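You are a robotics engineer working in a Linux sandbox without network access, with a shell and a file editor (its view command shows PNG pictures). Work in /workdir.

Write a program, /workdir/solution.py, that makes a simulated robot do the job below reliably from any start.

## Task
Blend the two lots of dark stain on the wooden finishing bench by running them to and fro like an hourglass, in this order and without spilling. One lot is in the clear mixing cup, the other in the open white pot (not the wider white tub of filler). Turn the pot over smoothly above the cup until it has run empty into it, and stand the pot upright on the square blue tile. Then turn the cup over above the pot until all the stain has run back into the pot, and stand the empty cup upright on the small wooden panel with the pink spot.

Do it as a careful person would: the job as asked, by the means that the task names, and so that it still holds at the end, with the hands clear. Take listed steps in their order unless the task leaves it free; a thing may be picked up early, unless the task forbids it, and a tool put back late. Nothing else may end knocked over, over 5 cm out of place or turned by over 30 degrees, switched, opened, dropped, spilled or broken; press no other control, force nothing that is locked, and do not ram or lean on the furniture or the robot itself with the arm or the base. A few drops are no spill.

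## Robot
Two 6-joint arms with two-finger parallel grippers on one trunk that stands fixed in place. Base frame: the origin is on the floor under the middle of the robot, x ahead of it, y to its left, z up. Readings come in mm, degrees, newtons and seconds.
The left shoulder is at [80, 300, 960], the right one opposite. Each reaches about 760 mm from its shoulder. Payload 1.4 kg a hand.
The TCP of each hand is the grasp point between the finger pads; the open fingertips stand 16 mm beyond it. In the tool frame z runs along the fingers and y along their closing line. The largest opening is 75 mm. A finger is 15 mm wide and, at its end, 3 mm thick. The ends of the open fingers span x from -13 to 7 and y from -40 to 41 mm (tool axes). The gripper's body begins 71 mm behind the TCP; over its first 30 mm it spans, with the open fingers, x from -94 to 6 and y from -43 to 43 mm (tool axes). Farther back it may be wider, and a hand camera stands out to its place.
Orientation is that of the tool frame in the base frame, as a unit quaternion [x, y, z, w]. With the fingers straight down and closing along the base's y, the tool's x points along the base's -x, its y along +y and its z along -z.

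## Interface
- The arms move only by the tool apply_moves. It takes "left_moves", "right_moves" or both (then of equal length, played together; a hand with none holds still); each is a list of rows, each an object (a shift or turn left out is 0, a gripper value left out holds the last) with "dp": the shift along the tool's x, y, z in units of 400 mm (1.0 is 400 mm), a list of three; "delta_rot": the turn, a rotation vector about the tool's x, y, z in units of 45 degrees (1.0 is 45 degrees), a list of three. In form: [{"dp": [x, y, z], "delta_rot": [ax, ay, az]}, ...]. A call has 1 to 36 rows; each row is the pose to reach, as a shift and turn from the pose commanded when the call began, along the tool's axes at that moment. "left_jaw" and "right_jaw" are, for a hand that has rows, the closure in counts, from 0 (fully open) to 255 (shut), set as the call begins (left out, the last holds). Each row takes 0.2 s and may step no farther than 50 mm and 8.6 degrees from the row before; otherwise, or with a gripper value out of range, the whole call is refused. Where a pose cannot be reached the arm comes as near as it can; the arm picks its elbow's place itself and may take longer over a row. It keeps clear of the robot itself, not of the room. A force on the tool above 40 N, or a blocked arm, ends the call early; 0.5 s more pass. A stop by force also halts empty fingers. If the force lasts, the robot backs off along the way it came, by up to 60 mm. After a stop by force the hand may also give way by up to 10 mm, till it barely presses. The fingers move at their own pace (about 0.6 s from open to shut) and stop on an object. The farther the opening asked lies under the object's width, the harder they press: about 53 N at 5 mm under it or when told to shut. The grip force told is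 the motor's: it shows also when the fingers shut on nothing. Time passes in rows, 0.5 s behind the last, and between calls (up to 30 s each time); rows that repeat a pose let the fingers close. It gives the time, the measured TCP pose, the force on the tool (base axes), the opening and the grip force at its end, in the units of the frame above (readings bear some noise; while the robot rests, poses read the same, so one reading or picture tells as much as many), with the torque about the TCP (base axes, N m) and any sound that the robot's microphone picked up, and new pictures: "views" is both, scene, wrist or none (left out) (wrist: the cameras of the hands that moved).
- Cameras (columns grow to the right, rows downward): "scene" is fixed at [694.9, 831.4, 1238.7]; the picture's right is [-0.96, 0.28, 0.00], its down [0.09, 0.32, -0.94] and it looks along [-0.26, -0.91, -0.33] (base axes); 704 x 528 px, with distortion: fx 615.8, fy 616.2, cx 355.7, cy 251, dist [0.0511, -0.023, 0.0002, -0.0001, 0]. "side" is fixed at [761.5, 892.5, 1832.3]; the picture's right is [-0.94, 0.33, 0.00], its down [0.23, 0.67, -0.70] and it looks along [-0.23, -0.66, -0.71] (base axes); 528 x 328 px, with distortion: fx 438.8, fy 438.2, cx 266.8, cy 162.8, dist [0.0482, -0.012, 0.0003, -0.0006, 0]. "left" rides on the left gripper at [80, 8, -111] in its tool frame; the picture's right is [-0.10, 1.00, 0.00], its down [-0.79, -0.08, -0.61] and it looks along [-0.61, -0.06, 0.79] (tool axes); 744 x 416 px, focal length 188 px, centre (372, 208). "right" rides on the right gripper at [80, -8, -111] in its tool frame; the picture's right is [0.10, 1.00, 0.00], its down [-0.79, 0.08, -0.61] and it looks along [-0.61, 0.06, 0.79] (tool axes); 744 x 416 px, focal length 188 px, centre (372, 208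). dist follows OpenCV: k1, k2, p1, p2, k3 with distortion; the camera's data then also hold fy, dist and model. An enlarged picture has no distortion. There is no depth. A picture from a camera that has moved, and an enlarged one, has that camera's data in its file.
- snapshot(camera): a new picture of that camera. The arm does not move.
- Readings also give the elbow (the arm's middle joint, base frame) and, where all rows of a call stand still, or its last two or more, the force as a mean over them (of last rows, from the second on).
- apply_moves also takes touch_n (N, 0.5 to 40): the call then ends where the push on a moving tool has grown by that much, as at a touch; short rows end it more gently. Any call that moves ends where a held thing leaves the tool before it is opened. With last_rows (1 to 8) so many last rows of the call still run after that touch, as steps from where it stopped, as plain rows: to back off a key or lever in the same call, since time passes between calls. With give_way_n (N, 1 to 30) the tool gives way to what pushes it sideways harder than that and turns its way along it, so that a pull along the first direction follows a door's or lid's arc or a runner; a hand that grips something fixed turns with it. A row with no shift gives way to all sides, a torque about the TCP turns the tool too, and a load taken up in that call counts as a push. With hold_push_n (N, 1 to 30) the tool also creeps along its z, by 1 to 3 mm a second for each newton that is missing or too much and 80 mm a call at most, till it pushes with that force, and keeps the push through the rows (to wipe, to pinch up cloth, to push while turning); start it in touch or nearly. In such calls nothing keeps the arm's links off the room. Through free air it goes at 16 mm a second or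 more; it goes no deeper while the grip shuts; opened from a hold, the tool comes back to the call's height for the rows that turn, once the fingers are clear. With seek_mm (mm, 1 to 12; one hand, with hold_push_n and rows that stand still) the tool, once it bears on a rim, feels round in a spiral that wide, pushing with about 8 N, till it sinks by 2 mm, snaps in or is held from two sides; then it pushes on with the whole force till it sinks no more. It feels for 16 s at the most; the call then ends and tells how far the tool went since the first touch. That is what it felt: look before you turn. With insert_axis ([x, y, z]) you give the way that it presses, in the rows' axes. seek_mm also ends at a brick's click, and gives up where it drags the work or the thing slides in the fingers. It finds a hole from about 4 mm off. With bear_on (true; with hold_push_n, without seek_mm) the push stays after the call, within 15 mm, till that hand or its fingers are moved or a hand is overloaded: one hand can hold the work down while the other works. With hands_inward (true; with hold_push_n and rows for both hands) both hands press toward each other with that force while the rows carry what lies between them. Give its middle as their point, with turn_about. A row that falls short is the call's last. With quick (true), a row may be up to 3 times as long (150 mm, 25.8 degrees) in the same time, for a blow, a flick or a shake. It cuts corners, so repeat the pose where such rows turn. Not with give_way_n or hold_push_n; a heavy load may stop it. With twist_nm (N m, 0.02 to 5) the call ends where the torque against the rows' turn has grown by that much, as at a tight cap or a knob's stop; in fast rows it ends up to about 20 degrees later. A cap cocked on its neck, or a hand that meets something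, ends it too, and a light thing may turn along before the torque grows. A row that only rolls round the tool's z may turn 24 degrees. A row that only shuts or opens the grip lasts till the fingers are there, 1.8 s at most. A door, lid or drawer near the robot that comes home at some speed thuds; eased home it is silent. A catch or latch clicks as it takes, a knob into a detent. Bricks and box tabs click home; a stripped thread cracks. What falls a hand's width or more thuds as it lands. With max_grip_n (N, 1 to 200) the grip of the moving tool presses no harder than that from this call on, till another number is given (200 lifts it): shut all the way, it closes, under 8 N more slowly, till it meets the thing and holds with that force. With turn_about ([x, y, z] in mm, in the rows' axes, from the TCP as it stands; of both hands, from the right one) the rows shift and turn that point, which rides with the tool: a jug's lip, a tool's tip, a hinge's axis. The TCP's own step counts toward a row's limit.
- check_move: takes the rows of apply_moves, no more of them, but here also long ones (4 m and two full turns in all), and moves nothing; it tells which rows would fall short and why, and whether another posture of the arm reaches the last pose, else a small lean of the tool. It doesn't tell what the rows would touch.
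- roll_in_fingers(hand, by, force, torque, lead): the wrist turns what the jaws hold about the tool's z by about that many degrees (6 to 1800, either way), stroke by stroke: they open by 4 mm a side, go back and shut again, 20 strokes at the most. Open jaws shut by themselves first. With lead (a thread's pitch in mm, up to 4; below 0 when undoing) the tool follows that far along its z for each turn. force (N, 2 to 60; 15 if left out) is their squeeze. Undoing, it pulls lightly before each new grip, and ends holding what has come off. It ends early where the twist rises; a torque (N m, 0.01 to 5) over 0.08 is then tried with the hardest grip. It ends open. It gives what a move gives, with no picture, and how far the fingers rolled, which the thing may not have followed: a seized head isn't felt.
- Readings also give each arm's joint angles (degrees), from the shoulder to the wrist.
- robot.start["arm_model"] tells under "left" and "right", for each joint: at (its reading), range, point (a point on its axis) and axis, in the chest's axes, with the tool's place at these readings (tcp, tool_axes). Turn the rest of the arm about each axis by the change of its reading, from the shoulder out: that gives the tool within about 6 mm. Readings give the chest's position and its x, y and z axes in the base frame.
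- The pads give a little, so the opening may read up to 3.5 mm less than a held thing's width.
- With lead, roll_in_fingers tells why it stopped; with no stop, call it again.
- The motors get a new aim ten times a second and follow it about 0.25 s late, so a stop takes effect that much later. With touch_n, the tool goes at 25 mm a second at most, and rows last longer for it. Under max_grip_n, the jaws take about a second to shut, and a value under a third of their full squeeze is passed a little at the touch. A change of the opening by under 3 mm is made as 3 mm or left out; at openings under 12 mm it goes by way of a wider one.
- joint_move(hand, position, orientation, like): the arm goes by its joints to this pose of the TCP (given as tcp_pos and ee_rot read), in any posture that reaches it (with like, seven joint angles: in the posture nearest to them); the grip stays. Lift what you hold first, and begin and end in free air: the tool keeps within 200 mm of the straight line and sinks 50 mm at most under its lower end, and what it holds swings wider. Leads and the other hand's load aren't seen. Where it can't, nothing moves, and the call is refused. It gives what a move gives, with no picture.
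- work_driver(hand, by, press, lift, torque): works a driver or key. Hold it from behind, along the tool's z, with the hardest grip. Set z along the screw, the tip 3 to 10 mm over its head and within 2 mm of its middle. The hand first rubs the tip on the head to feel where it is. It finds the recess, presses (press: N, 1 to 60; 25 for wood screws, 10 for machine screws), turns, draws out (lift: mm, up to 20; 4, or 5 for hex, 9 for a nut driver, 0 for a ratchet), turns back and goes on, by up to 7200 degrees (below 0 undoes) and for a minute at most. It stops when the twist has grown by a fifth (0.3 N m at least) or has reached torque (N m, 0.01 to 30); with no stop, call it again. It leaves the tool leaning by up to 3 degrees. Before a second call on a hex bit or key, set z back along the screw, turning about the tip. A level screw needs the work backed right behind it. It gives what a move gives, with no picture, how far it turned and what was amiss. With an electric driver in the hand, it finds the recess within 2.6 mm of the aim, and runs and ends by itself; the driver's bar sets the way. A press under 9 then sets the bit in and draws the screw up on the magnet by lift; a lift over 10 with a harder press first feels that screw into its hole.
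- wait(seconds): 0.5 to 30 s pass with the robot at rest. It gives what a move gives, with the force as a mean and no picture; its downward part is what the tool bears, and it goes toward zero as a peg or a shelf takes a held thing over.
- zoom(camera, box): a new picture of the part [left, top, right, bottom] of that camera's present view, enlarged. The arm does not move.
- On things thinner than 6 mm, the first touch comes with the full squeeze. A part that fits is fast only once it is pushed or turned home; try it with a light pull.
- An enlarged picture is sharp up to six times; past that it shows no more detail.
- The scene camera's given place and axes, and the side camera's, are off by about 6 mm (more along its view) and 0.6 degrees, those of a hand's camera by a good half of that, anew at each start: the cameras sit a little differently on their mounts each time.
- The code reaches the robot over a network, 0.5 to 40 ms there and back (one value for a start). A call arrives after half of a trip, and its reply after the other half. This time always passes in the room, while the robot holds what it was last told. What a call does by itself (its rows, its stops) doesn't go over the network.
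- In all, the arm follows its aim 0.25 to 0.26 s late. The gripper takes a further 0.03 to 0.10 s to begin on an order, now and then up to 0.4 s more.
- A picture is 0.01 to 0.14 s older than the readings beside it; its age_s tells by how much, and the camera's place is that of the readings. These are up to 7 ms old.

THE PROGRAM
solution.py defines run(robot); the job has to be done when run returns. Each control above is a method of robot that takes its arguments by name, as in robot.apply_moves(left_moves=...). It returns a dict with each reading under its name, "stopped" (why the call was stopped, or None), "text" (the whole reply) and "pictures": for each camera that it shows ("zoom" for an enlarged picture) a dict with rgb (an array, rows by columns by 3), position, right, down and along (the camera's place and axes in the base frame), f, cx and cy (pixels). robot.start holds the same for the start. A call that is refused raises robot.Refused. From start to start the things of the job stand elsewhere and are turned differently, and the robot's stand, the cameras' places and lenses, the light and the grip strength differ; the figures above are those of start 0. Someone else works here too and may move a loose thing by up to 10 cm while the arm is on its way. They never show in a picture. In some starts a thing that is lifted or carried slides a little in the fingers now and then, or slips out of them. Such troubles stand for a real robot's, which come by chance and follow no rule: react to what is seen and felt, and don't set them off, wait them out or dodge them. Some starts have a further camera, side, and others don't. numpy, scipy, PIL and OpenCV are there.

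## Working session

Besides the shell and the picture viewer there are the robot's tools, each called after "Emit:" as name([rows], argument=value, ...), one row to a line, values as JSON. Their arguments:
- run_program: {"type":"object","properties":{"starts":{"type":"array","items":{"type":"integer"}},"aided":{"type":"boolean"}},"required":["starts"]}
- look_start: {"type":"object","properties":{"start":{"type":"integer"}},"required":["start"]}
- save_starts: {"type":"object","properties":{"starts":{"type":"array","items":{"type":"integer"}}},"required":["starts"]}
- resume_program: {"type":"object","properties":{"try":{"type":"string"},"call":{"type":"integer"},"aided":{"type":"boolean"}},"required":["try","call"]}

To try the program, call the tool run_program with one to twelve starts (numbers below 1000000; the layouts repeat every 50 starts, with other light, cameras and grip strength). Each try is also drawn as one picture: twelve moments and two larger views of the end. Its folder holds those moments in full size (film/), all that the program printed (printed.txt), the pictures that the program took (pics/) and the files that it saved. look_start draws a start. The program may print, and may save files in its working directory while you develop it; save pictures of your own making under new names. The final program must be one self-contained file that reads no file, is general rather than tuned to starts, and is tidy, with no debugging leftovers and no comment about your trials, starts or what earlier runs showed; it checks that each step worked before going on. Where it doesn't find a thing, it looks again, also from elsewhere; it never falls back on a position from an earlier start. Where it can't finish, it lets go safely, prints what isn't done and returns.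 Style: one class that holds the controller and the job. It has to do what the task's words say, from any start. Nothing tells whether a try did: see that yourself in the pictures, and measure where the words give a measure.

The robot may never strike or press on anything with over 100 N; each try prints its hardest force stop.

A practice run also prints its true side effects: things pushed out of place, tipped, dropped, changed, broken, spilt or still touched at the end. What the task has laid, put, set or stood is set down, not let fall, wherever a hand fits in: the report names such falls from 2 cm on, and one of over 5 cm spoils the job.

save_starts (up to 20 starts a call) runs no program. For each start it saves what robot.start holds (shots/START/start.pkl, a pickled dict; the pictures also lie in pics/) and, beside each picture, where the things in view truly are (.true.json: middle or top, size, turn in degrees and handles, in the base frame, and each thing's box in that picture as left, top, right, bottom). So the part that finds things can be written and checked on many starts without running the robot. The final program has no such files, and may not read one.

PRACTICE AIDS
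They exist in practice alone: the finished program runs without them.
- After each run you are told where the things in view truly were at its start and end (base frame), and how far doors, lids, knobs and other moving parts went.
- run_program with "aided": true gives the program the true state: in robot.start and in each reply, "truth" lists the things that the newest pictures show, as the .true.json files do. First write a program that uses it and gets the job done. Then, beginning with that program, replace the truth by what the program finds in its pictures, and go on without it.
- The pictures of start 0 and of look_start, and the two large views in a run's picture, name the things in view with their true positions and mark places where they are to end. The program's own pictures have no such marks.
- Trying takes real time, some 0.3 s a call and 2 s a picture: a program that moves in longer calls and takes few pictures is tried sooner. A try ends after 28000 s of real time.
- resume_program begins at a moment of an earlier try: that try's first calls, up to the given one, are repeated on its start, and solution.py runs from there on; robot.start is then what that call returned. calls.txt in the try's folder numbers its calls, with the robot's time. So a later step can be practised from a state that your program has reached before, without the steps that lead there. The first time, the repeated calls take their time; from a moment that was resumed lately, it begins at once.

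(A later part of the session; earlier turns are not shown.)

View /workdir/v/a.png

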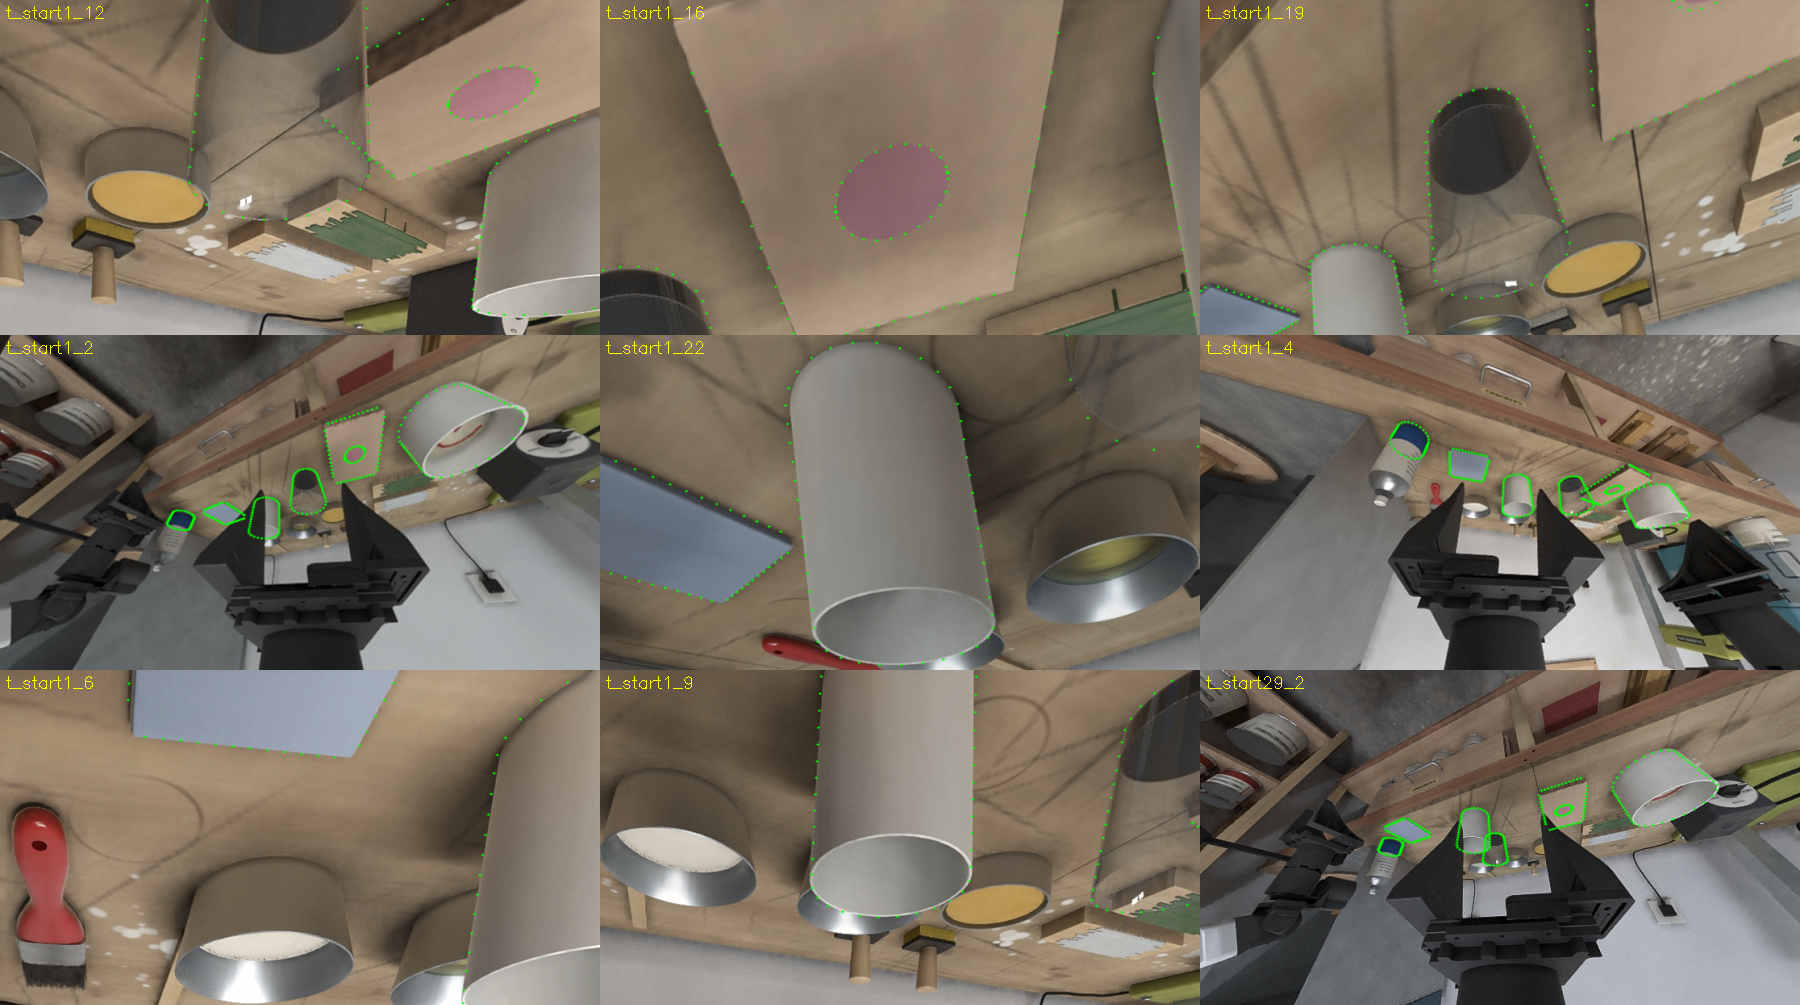

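```bash
cd /workdir && ls && cat lib.py
```

```text
__pycache__
an1.py
an2.py
kin0.py
lib.py
mm.py
mont.py
pics
runs
shots
solution.py
start0
tab.py
truecams.pkl
v
vis.py
import numpy as np, cv2, pickle, math
from scipy.spatial.transform import Rotation as Ro
np.set_printoptions(precision=1,suppress=True,linewidth=160)
SG={'left':1,'right':-1}
LIM=np.array([[-148,173],[-88,118],[2,175],[-88,88],[2,178],[-118,118]],float)
def rot(ax,deg): 
    ax=np.asarray(ax,float); return cv2.Rodrigues(ax/np.linalg.norm(ax)*math.radians(deg))[0]
X,Y,Z=np.eye(3)
R0=np.array([[0,0,1.],[0,1,0],[-1,0,0]])
def ori(head,pitch,roll=0): return rot(Z,head)@rot(Y,pitch)@rot(X,roll)@R0
def pose(R,p):
    T=np.eye(4);T[:3,:3]=R;T[:3,3]=p;return T
def inv(T): return pose(T[:3,:3].T,-T[:3,:3].T@T[:3,3])
def rv(R): return np.degrees(Ro.from_matrix(R).as_rotvec())
def fk(h,q,full=False):
    s=SG[h];R=rot(Z,-s*q[0]);p=np.array([60,300*s,960.])+R@[20,0,0];pts=[p]
    R=R@rot(Y,q[1]);p=p+R@[0,0,264];pts.append(p)
    R=R@rot(Y,q[2]-90);p=p+R@[245,0,60];pts.append(p)
    R=R@rot(Y,q[3]);p=p+R@[74,0,0];pts.append(p)
    R=R@rot(Z,s*(q[4]-90))@rot(X,-s*q[5]);p=p+R@[166.3,0,-44];pts.append(p)
    return (pose(R@R0,p),pts) if full else pose(R@R0,p)
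L2=math.hypot(245,60);A2=math.degrees(math.atan2(60,245))
def ik(h,T):
    s=SG[h];R=T[:3,:3];W=T[:3,3]-166.3*R[:,2]-44*R[:,0]-[60,300*s,960]
    az=math.degrees(math.atan2(W[1],W[0]));A=rot(Z,-az);W=A@W;M=A@R@R0.T
    pitch=math.degrees(math.atan2(-M[2,0],M[0,0]));yaw=math.degrees(math.asin(M[1,0]))
    N=(rot(Y,pitch)@rot(Z,yaw)).T@M;roll=math.degrees(math.atan2(N[2,1],N[1,1]))
    r=W[0]-20-74*math.cos(math.radians(pitch));z=W[2]+74*math.sin(math.radians(pitch));d=math.hypot(r,z)
    c=(d*d-264**2-L2**2)/(2*264*L2)
    if abs(c)>1: return None
    b=math.acos(c);q2=math.degrees(math.atan2(r,z)-math.atan2(L2*math.sin(b),264+L2*math.cos(b)));q3=math.degrees(b)+A2
    return np.array([-s*az,q2,q3,pitch-q2-q3+90,90+s*yaw,-s*roll])
def interp(A,B,mm=20,deg=4,n=None):
    w=rv(A[:3,:3].T@B[:3,:3]);d=B[:3,3]-A[:3,3]
    n=n or max(1,int(math.ceil(max(np.linalg.norm(d)/mm,np.linalg.norm(w)/deg))))
    return [pose(A[:3,:3]@cv2.Rodrigues(np.radians(w)*k/n)[0],A[:3,3]+d*k/n) for k in range(1,n+1)]
class Dev:
    def __init__(s,robot):
        s.r=robot;s.last=robot.start;s.log=[];s.cmd={h:s.meas(h) for h in SG};s.truth={}
        s.note(robot.start,'start')
    def note(s,r,tag=''):
        if 'left_tcp_pos' in r: s.last=r
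        for t in (r.get('truth') or {}).get('things',[]) if isinstance(r.get('truth'),dict) else (r.get('truth') or []): s.truth[t['name']]=t
        s.log.append((tag,r,{h:s.meas(h) for h in SG},{h:s.cmd[h].copy() for h in SG},{h:s.q(h) for h in SG},dict(s.truth)));return r
    def q(s,h): return np.delete(s.last[h+'_joint angles'],2)
    def meas(s,h): return pose(Ro.from_quat(s.last[h+'_ee_rot']).as_matrix(),s.last[h+'_tcp_pos'])
    def play(s,paths,jaw=None,tag='',**kw):
        n=max(len(p) for p in paths.values())
        paths={h:list(p)+[p[-1]]*(n-len(p)) for h,p in paths.items()}
        for i in range(0,n,36):
            a=dict(kw)
            for h,p in paths.items():
                C=inv(s.cmd[h]);rel=[C@T for T in p[i:i+36]]
                a[h+'_moves']=[{'dp':(T[:3,3]/400).tolist(),'delta_rot':(rv(T[:3,:3])/45).tolist()} for T in rel]
                if jaw is not None: a[h+'_jaw']=int(jaw)
            r=s.r.apply_moves(**a)
            for h,p in paths.items(): s.cmd[h]=p[i:i+36][-1]
            s.note(r,tag)
            if r['stopped']:
                print('STOP',r['stopped'])
                for h in paths: s.cmd[h]=s.meas(h)
                return r
        return r
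    def go(s,h,T,mm=25,deg=5,fix=0,**kw):
        r=s.play({h:interp(s.cmd[h],T,mm,deg)},**kw)
        for _ in range(fix):
            M=s.meas(h);C=s.cmd[h]
            r=s.play({h:[pose(T[:3,:3]@M[:3,:3].T@C[:3,:3],C[:3,3]+T[:3,3]-M[:3,3])]*2})
        return r
    def err(s,h,T):
        M=s.meas(h);return M[:3,3]-T[:3,3],rv(M[:3,:3]@T[:3,:3].T)
    def snap(s,c,tag=''): return s.note(s.r.snapshot(camera=c),tag)['pictures'][c]
    def zoom(s,c,box,tag=''): return s.note(s.r.zoom(camera=c,box=[int(b) for b in box]),tag)['pictures']['zoom']
    def save(s,name='log.pkl'): pickle.dump(s.log,open(name,'wb'))
def project(c,P):
    d=np.asarray(P,float)-c['position'];z=d@c['along'];x=d@c['right']/z;y=d@c['down']/z
    if 'dist' in c:
        k1,k2,p1,p2,k3=c['dist'];r2=x*x+y*y;g=1+r2*(k1+r2*(k2+r2*k3))
        x,y=x*g+2*p1*x*y+p2*(r2+2*x*x),y*g+p1*(r2+2*y*y)+2*p2*x*y
    return np.stack([c['f']*x+c['cx'],c.get('fy',c['f'])*y+c['cy']],-1)
VES={'stain pot':dict(r=43.5,rb=41,h=100),'mixing cup':dict(r=42.5,rb=34,h=90)}
def grasp_pose(h,name,base,alpha,side,depth=6,head=None):
    v=VES[name];tap=math.degrees(math.atan2(v['r']-v['rb'],v['h']))
    sh=np.array([60,300*SG[h]]);dv=base[:2]-sh
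    if head is None: head=math.degrees(math.atan2(dv[1],dv[0])+side*math.asin(v['r']/np.linalg.norm(dv)))
    R=rot(Z,head)@rot(X,-side*tap)@ori(0,alpha)
    p=base+rot(Z,head)@[4,side*(v['r']-2.5),v['h']-depth]
    return pose(R,p),head
def box_of(c,P,m=12):
    u=project(c,P);H,W=c['rgb'].shape[:2]
    return [max(0,u[:,0].min()-m),max(0,u[:,1].min()-m),min(W,u[:,0].max()+m),min(H,u[:,1].max()+m)]
def cyl(base,r,h):
    a=np.linspace(0,6.283,24);c=np.stack([r*np.cos(a),r*np.sin(a),0*a],1)+base
    return np.vstack([c,c+[0,0,h]])
def shift(T,d): return pose(T[:3,:3],T[:3,3]+d)
def base_of(t): return np.array([t['centre'][0],t['centre'][1],t['foot_top_z'][0]])
FR=np.array([.15,.72,.65,.3,.25,.2]);KP=np.array([80,80,80,40,10,10.])
def jac(h,q,p):
    T=fk(h,q);P=(T@[*p,1])[:3];J=[]
    for j in range(6):
        e=np.zeros(6);e[j]=.1;J.append(((fk(h,q+e)@[*p,1])[:3]-P)/math.radians(.1)/1000)
    return np.array(J).T
class Dev2(Dev):
    def __init__(s,robot):
        super().__init__(robot);s.b={h:np.zeros(6) for h in SG};s.load={h:(0,np.zeros(3)) for h in SG};s.aim={h:s.meas(h) for h in SG};s.rec=[]
    def track(s,h,path,**kw):
        q0=ik(h,s.meas(h));b=s.b[h];out=[];w,com=s.load[h]
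        for T in path:
            q=ik(h,T);b=np.clip(b+(q-q0)/.12,-1,1);q0=q
            sag=np.degrees(-w*jac(h,q,com)[2]/KP) if w else 0*q
            out.append(fk(h,q+FR*b-sag))
        s.b[h]=b;s.aim[h]=path[-1];r=s.play({h:out},**kw)
        s.rec.append((h,q,b,sag,ik(h,s.meas(h))-q));return r
    def to(s,h,T,mm=25,deg=4,**kw): return s.track(h,interp(s.aim[h],T,mm,deg),**kw)
def pour_path(V,name,head,alpha,side,tap,rim,n=40,end=-15,back=12):
    v=VES[name];out=[];a_=np.linspace(0,6.283,25)[:-1]
    S=np.vstack([np.stack([(v['rb']+(v['r']-v['rb'])*f)*np.cos(a_),(v['rb']+(v['r']-v['rb'])*f)*np.sin(a_),0*a_+f*v['h']],1) for f in np.linspace(0,1,11)])
    for k in range(n+1):
        f=.15+.85*k/n
        R=rot(Z,head-side*8*f)@rot(X,side*118*f)@ori(0,alpha);Rv=R@V[:3,:3];a=Rv[:,2];u=-Z+a[2]*a;u/=np.linalg.norm(u)
        lip=R@(V@[0,0,v['h'],1])[:3]+v['r']*u;dr=np.array([a[0],a[1],0])/np.hypot(a[0],a[1])
        p=rim-(back+14*(1-f))*dr-lip;P=S@Rv.T+R@V[:3,3]+p
        near=np.linalg.norm(P[:,:2]-rim[:2],axis=1)<54
        p[2]+=max(25,18+rim[2]-P[near,2].min())
        out.append((pose(R,p),math.degrees(math.acos(a[2]))))
    return out
```

```bash
cd /workdir && cat vis.py && cat an2.py && cat solution.py && ls runs
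```

```text
from lib import *
SH={'pot':dict(rb=41.,rt=44.,h=100.),'cup':dict(rb=34.,rt=43.,h=90.),'tub':dict(rb=62.,rt=63.,h=100.),'can':dict(rb=32.,rt=32.,h=40.),
    'spot':dict(rb=22.,rt=22.,h=.01),'tile':dict(half=(50.,50.),h=7.),'panel':dict(half=(80.,55.),h=18.)}
NAME={'pot':'stain pot','cup':'mixing cup','tub':'filler tub','can':'spray can','spot':'filled panel','panel':'filled panel','tile':'wall tile'}
def outline(sh,eye,n=12):
    """eye (N,3) in the thing's frame -> points, tangents (N,4n,3)"""
    u=(np.arange(n)+.5)/n;N=len(eye);h=sh['h']
    if 'half' in sh:
        P=[];D=[]
        for k in range(4):
            nv=np.array([math.cos(k*math.pi/2),math.sin(k*math.pi/2),0]);t=np.cross(Z,nv);a,b=sh['half'][k%2],sh['half'][1-k%2]
            z=np.where(eye@nv>a,0,h)
            P.append(nv*a+(2*u-1)[None,:,None]*.92*b*t+z[:,None,None]*Z);D.append(np.broadcast_to(t,(N,n,3)))
        return np.concatenate(P,1),np.concatenate(D,1)
    rb,rt=sh['rb'],sh['rt'];az=np.arctan2(eye[:,1],eye[:,0])[:,None];dist=np.hypot(eye[:,0],eye[:,1])
    w=np.arccos(np.clip((rb+(rt-rb)*eye[:,2]/h)/dist,-1,1))[:,None]
    a_base=az+w*(2*u-1)*np.where(eye[:,2:]>0,1,(np.pi-w)/np.maximum(w,.01))+np.where(eye[:,2:]>0,0,np.pi)
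    a_rim=np.where(eye[:,2:]>h,az+np.pi+(np.pi-w)*(2*u-1),az+w*(2*u-1))
    a=np.concatenate([a_base,az+w+0*u,a_rim,az-w+0*u],1);f=np.concatenate([0*u,u,0*u+1,u[::-1]]);side=np.repeat([0,1,0,1],n)
    c,s=np.cos(a),np.sin(a);r=rb+(rt-rb)*f
    P=np.stack([r*c,r*s,h*f+0*a],-1)
    D=np.where(side[:,None],np.stack([(rt-rb)/h*c,(rt-rb)/h*s,1+0*a],-1),np.stack([-s,c,0*a],-1))
    return P,D
def feats(c,sig=.8):
    g=np.log(cv2.GaussianBlur(c['rgb'].astype(np.float32),(0,0),sig)+10)
    return np.stack([g[...,0]-g[...,2],g.mean(-1),g[...,1]-(g[...,0]+g[...,2])/2],-1)
def sample(F,u):
    s=u.shape[:-1];u=u.reshape(-1,2).astype(np.float32);n=len(u);u=np.vstack([u,np.zeros((-n%512,2),np.float32)]).reshape(-1,512,2)
    o=cv2.remap(F,u[...,0],u[...,1],cv2.INTER_LINEAR,borderMode=cv2.BORDER_REPLICATE)
    return o.reshape((-1,)+F.shape[2:])[:n].reshape(s+F.shape[2:])
def contour(c,sh,R,t,n=12):
    """R (N,3,3), t (N,3) -> object points, pixels, outward normals"""
    eye=np.einsum('nji,nj->ni',R,c['position']-t);P,D=outline(sh,eye,n);Rt=R.transpose(0,2,1)
    W=P@Rt+t[:,None];u=project(c,W);d=project(c,W+D@Rt)-u
    nv=np.stack([d[...,1],-d[...,0]],-1);nv/=np.linalg.norm(nv,axis=-1,keepdims=True)+1e-9
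    nv*=np.sign((nv*(u-u.mean(1,keepdims=True))).sum(-1))[...,None]
    return P,u,nv
def resp(kind,d):
    dc,dl,dm=d[...,0],d[...,1],d[...,2]
    if kind in('pot','tub'): return np.maximum(dc/.2,np.abs(dl)/.6)
    if kind=='cup': return np.maximum(dc,0)/.12+np.maximum(dl,0)/.5
    if kind in('tile','can'): return dc/.4
    if kind=='spot': return dm/.15
    if kind=='panel': return np.maximum(dm,0)/.04+np.abs(dl)/.3
def inside(c,u,m=2):
    H,W=c['rgb'].shape[:2];return (u[...,0]>m)&(u[...,0]<W-1-m)&(u[...,1]>m)&(u[...,1]<H-1-m)
def edges(F,kind,u,nv,w):
    s=np.linspace(-w,w,25);g=max(1.,w/8)
    q=u[:,None]+s[:,None]*nv[:,None];e=resp(kind,sample(F,q+g*nv[:,None])-sample(F,q-g*nv[:,None]))
    e=np.maximum(e,0);E=e.reshape(4,-1,25).copy();E[:,1:]+=.5*e.reshape(4,-1,25)[:,:-1];E[:,:-1]+=.5*e.reshape(4,-1,25)[:,1:];e=E.reshape(-1,25)/2
    k=(np.sqrt(e)*np.exp(-.5*(s/w)**2)).argmax(1);i=np.arange(len(u));top=e[i,k]
    wt=np.maximum(e-.6*top[:,None],0)*(np.abs(s-s[k][:,None])<=1.5*g)+1e-9*(s==s[k][:,None])
    return (wt*s).sum(1)/wt.sum(1),np.minimum(top,1)
def moved(c,p,about=None):
    R=cv2.Rodrigues(np.radians(p[:3]))[0];o=dict(c);about=c['position'] if about is None else about
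    for k in('right','down','along'): o[k]=R@c[k]
    o['position']=about+R@(c['position']-about)+p[3:6];return o
def tpose(kind,t):
    b=base_of(t)
    if kind=='spot': b[2]=t['foot_top_z'][1]
    return rot(Z,t['yaw']),b
def draw(im,u,col=(0,255,0)):
    for p in u.reshape(-1,2):
        if np.abs(p).max()<5000: cv2.circle(im,(int(p[0]*16),int(p[1]*16)),14,col,-1,cv2.LINE_AA,4)
from vis import *
import glob,sys
def truecam(pics,T,kinds,p0=None):
    Fs=[feats(c) for c in pics];c=pics[0];obj=[(k,)+tpose(k,T[NAME[k]]) for k in kinds if NAME[k] in T]
    F2=feats(c,1.5)
    if p0 is None:
        best=(-9,None);rng=np.random.default_rng(0);mu=np.zeros(6);sd=np.array([3,3,3,8,8,8.])
        for it in range(7):
            ps=mu+sd*rng.normal(size=(120 if it else 400,6));sc=[]
            for p in ps:
                cc=moved(c,p);s=0
                for k,R,t in obj:
                    if k=='panel' or (t-cc['position'])@cc['along']<60: continue
                    P,u,nv=contour(cc,SH[k],R[None],t[None],5);m=5-it*.5
                    s+=(np.clip(resp(k,sample(F2,u+m*nv)-sample(F2,u-m*nv)),-.3,1)*inside(c,u)).mean()
                sc.append(s)
            el=ps[np.argsort(sc)[-12:]];mu=el.mean(0);sd=.6*el.std(0)+.4*sd*.6
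        p0=mu
    p=p0.copy()
    for w in(5,4,3,2,2,1.5,1.2,1.2):
        A=[np.diag(1/np.array([4,4,4,15,15,15.]))];b=[-A[0]@p];rs=[]
        for c,F in zip(pics,Fs):
            cc=moved(c,p);z=c['f']/187.6
            for k,R,t in obj:
                if (t-cc['position'])@cc['along']<60: continue
                P,u,nv=(x[0] for x in contour(cc,SH[k],R[None],t[None],14));s,q=edges(F,k,u,nv,w*z**.7);W=P@R.T+t
                J=np.stack([((project(moved(c,p+e*.01),W)-u)*nv).sum(1)/.01 for e in np.eye(6)],1)
                wt=np.sqrt(q*inside(c,u)/(1+(s/(w*z**.7*.35))**2))/(1.5*z**.5)*(.5 if k in('tub','can') else 1)
                A.append(J*wt[:,None]);b.append(s*wt)
        A=np.vstack(A);b=np.concatenate(b);p+=np.linalg.lstsq(A,b,rcond=None)[0]
    return p,obj
if __name__=='__main__':
  out=[];ims=[]
  for f in sorted(glob.glob('runs/008_*/log.pkl')):
    L=pickle.load(open(f,'rb'));T=L[-1][5]
    for i,(tag,r,M,C,Q,_) in enumerate(L):
        if tag=='survey' or tag.startswith('pre '):
            h=list(r['pictures'])[0];pics=[r['pictures'][h]]+([L[i+1][1]['pictures']['zoom']] if tag!='survey' else [])
            p,obj=truecam(pics,T,['pot','cup','tile','spot','panel','tub','can'])
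            out.append((f,h,tag,Q[h],M[h],pics[0]['position'],p))
            c=pics[-1];im=c['rgb'][...,::-1].copy();cc=moved(c,p)
            for k,R,t in obj:
                if (t-cc['position'])@cc['along']>60: draw(im,contour(cc,SH[k],R[None],t[None])[1])
            cv2.imwrite('v/t_%s_%d.png'%(f[9:-8],i),im)
  pickle.dump(out,open('truecams.pkl','wb'))
import sys; sys.path.insert(0,'/workdir')
from lib import *
def run(robot):
    d=Dev2(robot)
    try: job(d)
    finally: d.save(); pickle.dump(d.rec,open('rec.pkl','wb'))
def job(d):
    rng=np.random.default_rng(int(d.last['left_tcp_pos'][0]*10))
    home={h:pose(ori(-15*SG[h],72),[410,170*SG[h],1080]) for h in SG}
    for h in SG: d.to(h,pose(ori(0,90),[360,300*SG[h],1000]));d.to(h,home[h],views='wrist',tag='survey')
    for h,names in (('right',['wall tile','stain pot','mixing cup']),('left',['filled panel','mixing cup','stain pot'])):
        for name in names:
            t=d.truth[name];b=base_of(t);al=rng.uniform(25,45)
            G,head=grasp_pose(h,'stain pot',b,al,rng.choice([-1,1]));f=rot(Z,head)@X
            for back in (110,140,170,200,230,260):
                T=shift(G,-back*f+[0,0,125]);q=ik(h,T)
                if q is not None and q[2]>40: break
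            d.to(h,T)
            c=d.snap(h,'pre '+name)
            bx=box_of(c,cyl(b,45,100) if name[0] in 'sm' else cyl(b,75,10),25)
            d.zoom(h,bx,'prez '+name)
        d.to(h,home[h])
004_start1
005_start3
006_start3
007_start3
008_start0
008_start1
008_start12
008_start13
008_start17
008_start2
008_start28
008_start29
008_start4
008_start5
008_start7
008_start8
```

```bash
cd /workdir && python3 -c "
import pickle,numpy as np
np.set_printoptions(precision=1,suppress=True,linewidth=200)
for f,h,tag,q,M,cp,p in pickle.load(open('truecams.pkl','rb')):
    print(f[9:-8].ljust(8),h[0],tag[:12].ljust(13),q,p)
" | head -100; python3 -c "
import pickle
s=pickle.load(open('/workdir/shots/0/start.pkl','rb'))
print(s.keys()); print(s['arm_model']); print({k:v for k,v in s['pictures']['left'].items() if k!='rgb'})
"; cat /workdir/shots/0/pics/*scene.true.json | head -c 3000
```

```text
start0   l survey        [20.5 21.6 54.7 85.8 91.5  5.3] [-1.  -1.4  1.  -6.8  1.2 -2.9]
start0   r survey        [20.4 21.7 54.4 85.9 91.5  5.4] [ -0.5   1.7   3.1  -2.3 -14.1  -0.9]
start0   r pre wall til  [ 15.6  -7.1 110.3  16.4  91.1  -1.2] [ -2.8   2.1   2.8  -1.8 -13.4  -6. ]
start0   r pre stain po  [24.9  7.7 85.8 40.4 88.8  0.8] [ -2.5   1.1   3.1  -0.4 -17.3  -7.1]
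start0   r pre mixing c  [43.9 18.5 78.6 27.5 91.3 -1. ] [ -4.3   1.2   1.7   0.2 -19.4  -0.5]
start0   l pre filled p  [ -4.  -14.1 114.8  20.1  89.    1. ] [-0.7 -1.4  0.4 -8.3 -2.2  0.3]
start0   l pre mixing c  [ 25.4  -5.4 102.9  30.5  91.1  -1.1] [ -1.   -2.1   0.6 -10.8   0.8  -6.7]
start0   l pre stain po  [29.7 11.4 83.2 36.3 88.9  1. ] [-1.  -1.4  0.3 -6.2  2.1 -5.3]
start1   l survey        [20.2 21.4 55.4 85.2 91.6  5.2] [ 2.3  2.1 -4.   4.3  4.1 -1.1]
start1   r survey        [20.3 21.2 55.8 85.4 91.3  4.9] [  1.8  -3.4  -2.9 -11.7   4.9  -2.3]
start1   r pre wall til  [  6.    0.1 103.1  17.1  89.2   1.3] [ 2.3 -2.7 -1.  -5.8  3.5  6.5]
start1   r pre stain po  [19.8 20.4 74.7 30.4 89.   1.1] [  3.4  -3.3  -1.7 -12.7   1.9  -2.3]
start1   r pre mixing c  [34.7 26.2 70.2 24.2 88.9  1.4] [  3.6  -2.1  -1.4 -13.9   1.8  -0.3]
start1   l pre filled p  [ 10.1 -11.  109.   27.9  90.6  -1. ] [ 4.5  2.1 -2.9  2.3  3.  -4.7]
start1   l pre mixing c  [23.   7.5 86.8 37.5 90.7 -0.9] [  4.9  -0.4  -2.9  -1.    6.4 -12.1]
start1   l pre stain po  [26.7 25.9 70.5 23.9 89.4  1.3] [  4.8  -0.3  -2.9   8.4  11.5 -13.9]
start12  l survey        [20.5 21.7 54.6 85.8 91.8  5.3] [ 1.2 -0.2  0.9 -4.  -3.2 -3.7]
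start12  r survey        [20.5 22.1 54.1 85.9 91.5  5.3] [ 1.3  0.5 -1.6 -7.  -3.9  0.9]
start12  r pre wall til  [ 1.1 26.9 61.1 46.3 89.3  0.8] [  2.1  -0.5  -0.7 -11.3  -1.4  -3.6]
start12  r pre stain po  [24.2 21.4 71.  36.6 89.1  1.3] [ 1.4  1.  -0.3 -5.9 -8.6 -4.6]
start12  r pre mixing c  [37.4 38.2 51.6 31.  90.9 -1. ] [ 0.6  1.7 -0.5 -6.4 -9.9 -2.8]
start12  l pre filled p  [ 8.4  4.9 98.8 15.9 90.9 -1.2] [ 0.3  0.3  1.3 -4.7 -7.7 -4.2]
start12  l pre mixing c  [20.3 17.6 82.9 19.1 90.8 -1.3] [ 0.4 -0.2  1.1 -4.  -3.1 -6.7]
start12  l pre stain po  [32.7 12.9 90.2 15.6 90.4 -1.4] [ 0.5  0.5  1.1 -4.2 -2.6 -5.8]
start13  l survey        [20.5 21.6 54.8 85.6 91.5  5.2] [ 0.1 -1.1 -2.8 -5.9  5.   0. ]
start13  r survey        [20.5 22.  53.5 86.8 91.6  5.4] [ -0.5  -1.2  -1.2 -11.    1.2  -3. ]
start13  r pre wall til  [12.4  3.3 90.8 39.9 88.9  1.1] [  0.   -0.5  -1.1 -11.8   3.   -4.1]
start13  r pre stain po  [25.5 25.6 65.4 38.2 89.1  1.1] [  0.1  -0.2  -1.5 -10.6  -1.   -4.4]
start13  r pre mixing c  [44.  19.4 79.9 22.  93.2 -0.7] [ -0.2   0.5  -2.2 -10.3  -3.3  -2. ]
start13  l pre filled p  [  7.2  -6.2 109.4  16.4  90.9  -1.3] [ 2.5 -0.8 -2.4 -8.1  5.8  1.3]
start13  l pre mixing c  [ 23.6 -13.8 115.4  18.2  90.8  -1.3] [ 2.4 -1.9 -2.3 -5.1  7.4 -2.9]
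start13  l pre stain po  [30.9 12.5 90.6 15.5 90.6 -1.3] [ 1.9 -2.2 -2.5 -2.2 11.7 -4.8]
start17  l survey        [20.2 21.4 55.2 85.5 91.4  4.8] [-0.2 -1.2  0.5  0.1 -0.3  2.1]
start17  r survey        [20.3 22.1 53.7 86.1 91.6  5.2] [ 2.   2.6 -2.6 -0.7 -5.6  2.4]
start17  r pre wall til  [  9.7 -14.3 114.6  20.7  91.   -1. ] [ 2.5  3.2 -0.4 -1.4 -0.9  0.2]
start17  r pre stain po  [ 23.8   3.3 103.2   9.6  90.7  -1.1] [ 2.3  3.3 -0.6 -4.3 -8.9 -6.3]
start17  r pre mixing c  [26.6 33.6 50.3 49.  88.8  0.9] [  1.9   3.   -1.5  -3.  -10.8  -2.9]
start17  l pre filled p  [ 9.7 -4.4 97.5 41.7 88.5  0.9] [ 0.4 -1.8  0.7 -7.1 -2.3  3.9]
start17  l pre mixing c  [29.1 16.5 80.1 29.2 90.6 -1.1] [-0.5 -1.4  0.6 -2.2 -0.4  1.7]
start17  l pre stain po  [32.1 29.6 58.2 42.4 89.1  0.9] [-1.1 -3.3  0.4 -8.2  1.7 -7.4]
start2   l survey        [20.9 22.3 54.1 85.8 91.8  5.3] [-0.1 -1.2 -0.6 -7.6 -0.7  0. ]
start2   r survey        [20.2 21.2 55.  85.9 91.7  5.1] [-1.1  0.1 -1.5 -1.5  2.8 -0.1]
start2   r pre wall til  [16.8  4.7 89.4 39.2 88.9  0.9] [-0.5  0.3 -1.8 -8.2  5.4 -2.5]
start2   r pre stain po  [32.9 33.8 55.1 35.4 91.1 -1. ] [-0.1  0.6 -1.9 -7.6  0.5 -7.2]
start2   r pre mixing c  [41.7 35.6 52.4 40.6 93.2 -0.8] [-0.7  0.4 -2.2 -6.3 -3.8 -6.7]
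start2   l pre filled p  [ 2.  12.9 81.9 35.7 91.2 -0.9] [  0.9  -1.1  -0.1 -10.3  -4.9   0.5]
start2   l pre mixing c  [18.2  0.5 99.2 25.5 90.9 -1.3] [ 0.9 -1.4 -0.1 -8.3 -3.2 -1.6]
start2   l pre stain po  [23.3 31.7 60.9 29.3 91.2 -1. ] [ 0.6  0.2 -0.5 -0.1  1.2  3.4]
start28  l survey        [20.3 22.1 53.9 86.1 91.6  5. ] [-0.5  0.6  2.7 -1.1 -0.2 14.6]
start28  r survey        [20.5 21.7 54.5 86.1 91.7  4.9] [ 2.5 -1.3 -1.1  0.2  3.7 -5.5]
start28  r pre wall til  [ 4.2 34.7 49.3 48.2 89.1  1. ] [ 1.3 -2.   0.3 -2.   1.6  3. ]
start28  r pre stain po  [19.8  8.3 89.3 29.8 88.9  0.9] [ 2.2 -1.3  0.4 -1.2  1.   0.3]
start28  r pre mixing c  [29.8 32.6 54.1 43.2 88.9  0.9] [ 2.3 -0.1  0.4  4.1  1.1  1.7]
start28  l pre filled p  [ 17.   -9.8 115.6   9.7  90.8  -1.1] [-1.3  1.5  1.5 -7.4 -2.7 11.6]
start28  l pre mixing c  [16.6 31.7 62.3 26.2 90.8 -1.3] [-2.4  2.7  1.7 -5.   0.1  4. ]
start28  l pre stain po  [30.5 19.5 77.1 27.7 89.2  1.3] [-0.2  2.2  2.  -3.8 -1.7 12.4]
start29  l survey        [20.5 21.8 54.4 85.9 91.5  5.3] [ 0.3 -2.  -1.4  0.4 -2.8 -5.4]
start29  r survey        [20.4 21.9 54.5 85.9 91.4  5.4] [-1.   0.4 -0.6  1.3  3.9 -0. ]
start29  r pre wall til  [ 13.7 -11.  115.7  11.8  91.   -1.2] [-0.4  2.  -0.6  4.4  4.7  5.2]
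start29  r pre stain po  [33.7 16.4 82.8 23.  91.  -1.1] [-0.6  0.4 -1.2 -1.8  1.9 -4.1]
start29  r pre mixing c  [28.4 29.1 56.5 48.1 91.  -1.2] [-0.5  0.8 -0.8 -0.5  4.3 -2.9]
start29  l pre filled p  [ 7.4 10.  92.6 17.5 90.7 -1.2] [ 2.2 -1.4 -0.2  0.9 -7.6  5.9]
start29  l pre mixing c  [25.4 33.6 49.7 50.6 90.8 -1. ] [ 1.4 -1.3 -0.9  4.9 -5.1  2.5]
start29  l pre stain po  [23.2 13.  87.8 20.4 89.1  1.2] [ 1.  -1.7 -0.8  1.5 -2.9  2.1]
start4   l survey        [20.7 21.7 54.5 86.  91.7  5.4] [-1.2 -2.8  3.  -9.8 -1.9 -9.2]
start4   r survey        [20.6 21.3 55.4 85.5 91.7  5.5] [-4.8 -1.1  5.   0.6  1.6 -8.8]
start4   r pre wall til  [ 16.9   1.3 104.6  10.8  90.7  -1.2] [-6.8 -0.2  1.4  8.5  1.9 -1.8]
start4   r pre stain po  [24.8 11.8 87.4 24.7 89.   0.9] [-6.7 -1.1  1.6  8.6  0.7 -2.7]
start4   r pre mixing c  [39.2 28.2 70.2 19.4 92.5 -0.9] [-7.1 -2.5 -0.1  4.8 -0.1 -1. ]
start4   l pre filled p  [ 7.1 10.4 82.7 41.1 91.1 -1.1] [-1.9 -2.4  2.5 -7.7 -5.2 -3.2]
start4   l pre mixing c  [12.2  7.4 89.7 30.9 88.8  1.1] [-2.2 -2.3  2.4 -8.1 -3.4 -4.8]
start4   l pre stain po  [25.6 15.4 80.6 31.3 88.9  1.3] [-2.5 -2.1  2.  -9.  -3.  -8.1]
start5   l survey        [20.4 21.8 54.4 85.9 91.8  5.3] [ 1.7 -2.1  0.3 -3.8  3.5 -0.8]
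start5   r survey        [20.8 21.8 54.9 85.4 91.9  5.5] [-0.6  3.2 -3.   2.3  4.7 -0.6]
start5   r pre wall til  [ 13.   -3.  108.8  11.   91.1  -1.2] [ 1.7  4.5 -0.9  3.1  5.5 -4.3]
start5   r pre stain po  [22.5  7.4 92.7 23.7 89.2  1.1] [ 0.5  4.1 -1.4  1.7  0.8 -6. ]
start5   r pre mixing c  [40.2 41.7 48.9 25.5 90.7 -1.3] [-1.1  4.6 -1.5  0.1 -1.2 -7.2]
start5   l pre filled p  [ 5.5 14.4 77.6 41.9 91.  -0.9] [ 1.9 -1.4  1.6 -7.9 -4.6 -0.3]
start5   l pre mixing c  [10.2 16.5 79.4 32.4 89.1  0.8] [ 1.6 -1.6  1.9 -6.5 -1.2 -1.5]
start5   l pre stain po  [28.4 18.1 77.3 32.  88.9  1.1] [ 0.8 -2.2  1.6 -5.2  1.5 -4.9]
start7   l survey        [20.2 21.8 54.8 85.8 91.4  5. ] [ 0.5 -1.2 -0.1 -3.5 -2.7 -0.3]
start7   r survey        [20.8 22.2 53.9 86.1 91.8  5.6] [-1.   2.   0.2 -1.3 -2.5  1.8]
start7   r pre wall til  [ 16.1 -22.8 121.6  20.6  90.5  -1.2] [-1.3  2.5  0.4 -4.2 -1.2 -3.3]
start7   r pre stain po  [25.7  3.6 90.3 40.1 89.   1.2] [-1.6  2.   0.2 -3.3 -5.5 -3.9]
start7   r pre mixing c  [39.9 32.4 58.7 32.6 91.2 -0.9] [-2.9  2.5 -0.6 -3.4 -6.5 -2.9]
start7   l pre filled p  [ -3.6 -23.3 121.   23.   89.1   1.2] [ 1.1 -1.3  0.6 -8.3 -5.1  0.9]
start7   l pre mixing c  [23.2 10.3 86.4 31.5 90.7 -0.9] [ 0.2 -1.2  0.2 -3.3  0.2 -4.4]
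start7   l pre stain po  [30.6  7.6 87.7 35.4 88.5  0.8] [-0.  -1.4  0.  -3.1  0.5 -5.2]
start8   l survey        [20.4 21.8 54.3 86.  91.5  5.2] [ 2.6 -0.6  0.8 -5.2 -5.8 -4.6]
start8   r survey        [20.6 22.  54.4 86.  91.8  5.2] [-0.5  0.2 -0.1 -0.9  1.3 -1.9]
start8   r pre wall til  [12.6  1.5 97.8 26.  89.6  1. ] [-0.7  1.  -0.2 -3.9  3.1  3.5]
start8   r pre stain po  [31.2 31.7 52.9 49.3 90.9 -0.9] [-0.3  0.2  0.2 -0.  -4.1 -5.8]
start8   r pre mixing c  [41.  32.1 54.4 47.  96.8  0.1] [-1.1  0.3 -0.8  1.7 -5.4 -4.5]
start8   l pre filled p  [ -4.4 -15.6 119.5  12.1  89.4   1.1] [  0.5   1.2   2.3  -3.4 -11.9  -1.9]
start8   l pre mixing c  [13.8 -0.4 95.3 37.5 88.7  0.9] [ 1.9  0.   1.8 -6.1 -6.8 -5.1]
start8   l pre stain po  [21.7 39.5 39.6 55.  89.   1.1] [ 1.7  1.2  1.7 -0.6 -4.3 -1.8]
dict_keys(['stopped', 'text', 'clock', 'left_tcp_pos', 'left_ee_rot', 'left_force', 'left_ft_torque', 'left_width', 'left_grasp_force', 'left_joint angles', 'left_elbow', 'right_tcp_pos', 'right_ee_rot', 'right_force', 'right_ft_torque', 'right_width', 'right_grasp_force', 'right_joint angles', 'right_elbow', 'chest position', 'chest axes', 'pictures', 'arm_model'])
{'left': {'at': [-0.29, 26.72, 0.0, 93.18, 60.08, 89.54, -0.26], 'range': [[-148.0, 173.0], [-88.0, 118.0], [0.0, 0.0], [2.0, 175.0], [-88.0, 88.0], [2.0, 178.0], [-118.0, 118.0]], 'point': [[60.0, 300.0, -40.9], [80.0, 300.1, 0.0], [80.0, 300.1, 0.0], [198.7, 300.7, 235.8], [441.0, 301.9, 165.7], [480.5, 302.1, 91.7], [441.0, 301.6, 56.4]], 'axis': [[0.0, 0.0, -1.0], [-0.005, 1.0, 0.0], [0.0, 0.0, 0.0], [-0.005, 1.0, 0.0], [-0.005, 1.0, 0.0], [1.0, 0.005, 0.0003], [-0.0003, 0.0081, 1.0]], 'slides': [False, False, False, False, False, False, False], 'tcp': [397.1, 300.5, -74.6], 'tool_axes': [[-1.0, -0.0005, -0.0003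], [-0.0005, 1.0, -0.0081], [0.0003, -0.0081, -1.0]]}, 'right': {'at': [-0.31, 26.76, 0.0, 93.26, 59.47, 89.51, -0.26], 'range': [[-148.0, 173.0], [-88.0, 118.0], [0.0, 0.0], [2.0, 175.0], [-88.0, 88.0], [2.0, 178.0], [-118.0, 118.0]], 'point': [[60.0, -300.0, -40.9], [80.0, -300.1, 0.0], [80.0, -300.1, 0.0], [198.9, -300.7, 235.7], [441.0, -302.0, 165.1], [481.2, -302.3, 91.4], [442.0, -301.8, 55.8]], 'axis': [[0.0, 0.0, 1.0], [0.0054, 1.0, 0.0], [0.0, 0.0, 0.0], [0.0054, 1.0, 0.0], [0.0054, 1.0, 0.0], [-0.9999, 0.0054, -0.0088], [0.0089, 0.0085, -0.9999]], 'slides': [False, False, False, False, False, False, False], 'tcp': [399.2, -300.6, -75.6], 'tool_axes': [[-1.0, 0.0008, -0.0089], [0.0007, 1.0, 0.0085], [0.0089, 0.0085, -0.9999]]}}
{'position': array([316.8, 310.1, 995.7]), 'right': array([ 0.0982,  0.9952, -0.0069]), 'down': array([ 0.7855, -0.0731,  0.6147]), 'along': array([ 0.6112, -0.0657, -0.7888]), 'f': 187.6, 'cx': 372.0, 'cy': 208.0, 'age_s': 0.024}
{"time_s": 0.0, "things": [{"name": "stain pot", "centre": [540.0, -26.0, 900.0], "size": [90.0, 88.0, 100.0], "yaw": -125.0, "tilt": 0, "foot_top_z": [850.0, 950.0], "box": [265, 236, 325, 318]}, {"name": "mixing cup", "centre": [542.0, 119.0, 895.0], "size": [88.0, 86.0, 90.0], "yaw": 115.0, "tilt": 0, "foot_top_z": [850.0, 940.0], "box": [281, 275, 350, 363]}, {"name": "wall tile", "centre": [586.0, -201.0, 853.0], "size": [100.0, 100.0, 7.0], "yaw": -155.0, "tilt": 0, "foot_top_z": [850.0, 857.0], "box": [214, 254, 268, 285]}, {"name": "filled panel", "centre": [561.0, 290.0, 859.0], "size": [160.0, 110.0, 18.0], "yaw": -90.0, "tilt": 0, "foot_top_z": [850.0, 868.0], "box": [271, 369, 378, 487]}, {"name": "spray can", "centre": [560.0, -330.0, 933.0], "size": [64.0, 64.0, 166.0], "yaw": 90.0, "tilt": 0, "foot_top_z":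 [850.0, 1016.0], "box": [237, 162, 274, 252]}, {"name": "filler tub", "centre": [521.0, 450.0, 900.0], "size": [128.0, 128.0, 100.0], "yaw": -90.0, "tilt": 0, "foot_top_z": [850.0, 950.0], "box": [351, 385, 516, 531]}, {"name": "spray can button", "centre": [560.0, -330.0, 1027.0], "moves": "slides", "axis": [0.0, 0.0, -1.0], "now": -0.0, "shut_open": [0.0, 4.0], "box": [248, 154, 258, 164]}, {"name": "painted slat", "centre": [681.0, 410.0, 860.0], "size": [180.0, 60.0, 20.0], "yaw": -90.0, "tilt": 0, "foot_top_z": [850.0, 870.0], "box": [188, 445, 270, 531]}, {"name": "wax tin", "centre": [741.0, 190.0, 864.0], "size": [104.0, 104.0, 28.0], "yaw": -90.0, "tilt": 0, "foot_top_z": [850.0, 878.0], "box": [106, 359, 206, 432]}, {"name": "sanding drawer", "centre": [644.0, -140.0, 663.0], "handles": [[442.0, -140.0, 681.0]], "moves": "slides", "axis": [-1.0, 0.0, 0.0], "now": 0.0, "shut_open": [0.0, 360.0]}, {"name": "painted slat", "centre": [771.0, 410.0, 860.0], "size": [180.0, 60.0, 20.0], "yaw": -90.0, "tilt": 0, "foot_top_z": [850.0, 870.0], "box": [72, 463, 157, 532]}, {"name": "primer dish", "centre": [761.0, -110.0, 873.0], "size": [120.0, 117.0, 46.0], "yaw": -180.0, "tilt": 0, "foot_top_z": [850.0, 896.0], "box": [103, 261, 185, 306]}, {"name": "oil dish", "centre": [761.0, 50.0, 873.0], "size": [120.0, 117.0, 46.0], "yaw": -180.0, "tilt": 0, "foot_top_z": [850.0, 896.0], "box": [90, 299, 188, 368]}, {"name": "paint brush", "centre": [840.0, -290.0, 858.0], "size": [220.0, 51.0, 17.0], "yaw": 0.0, "tilt": 0, "foot_top_z": [850.0, 867.0], "handles": [[776.0, -290.0, 858.0]], "box": [31, 254, 170, 277]}]}
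```

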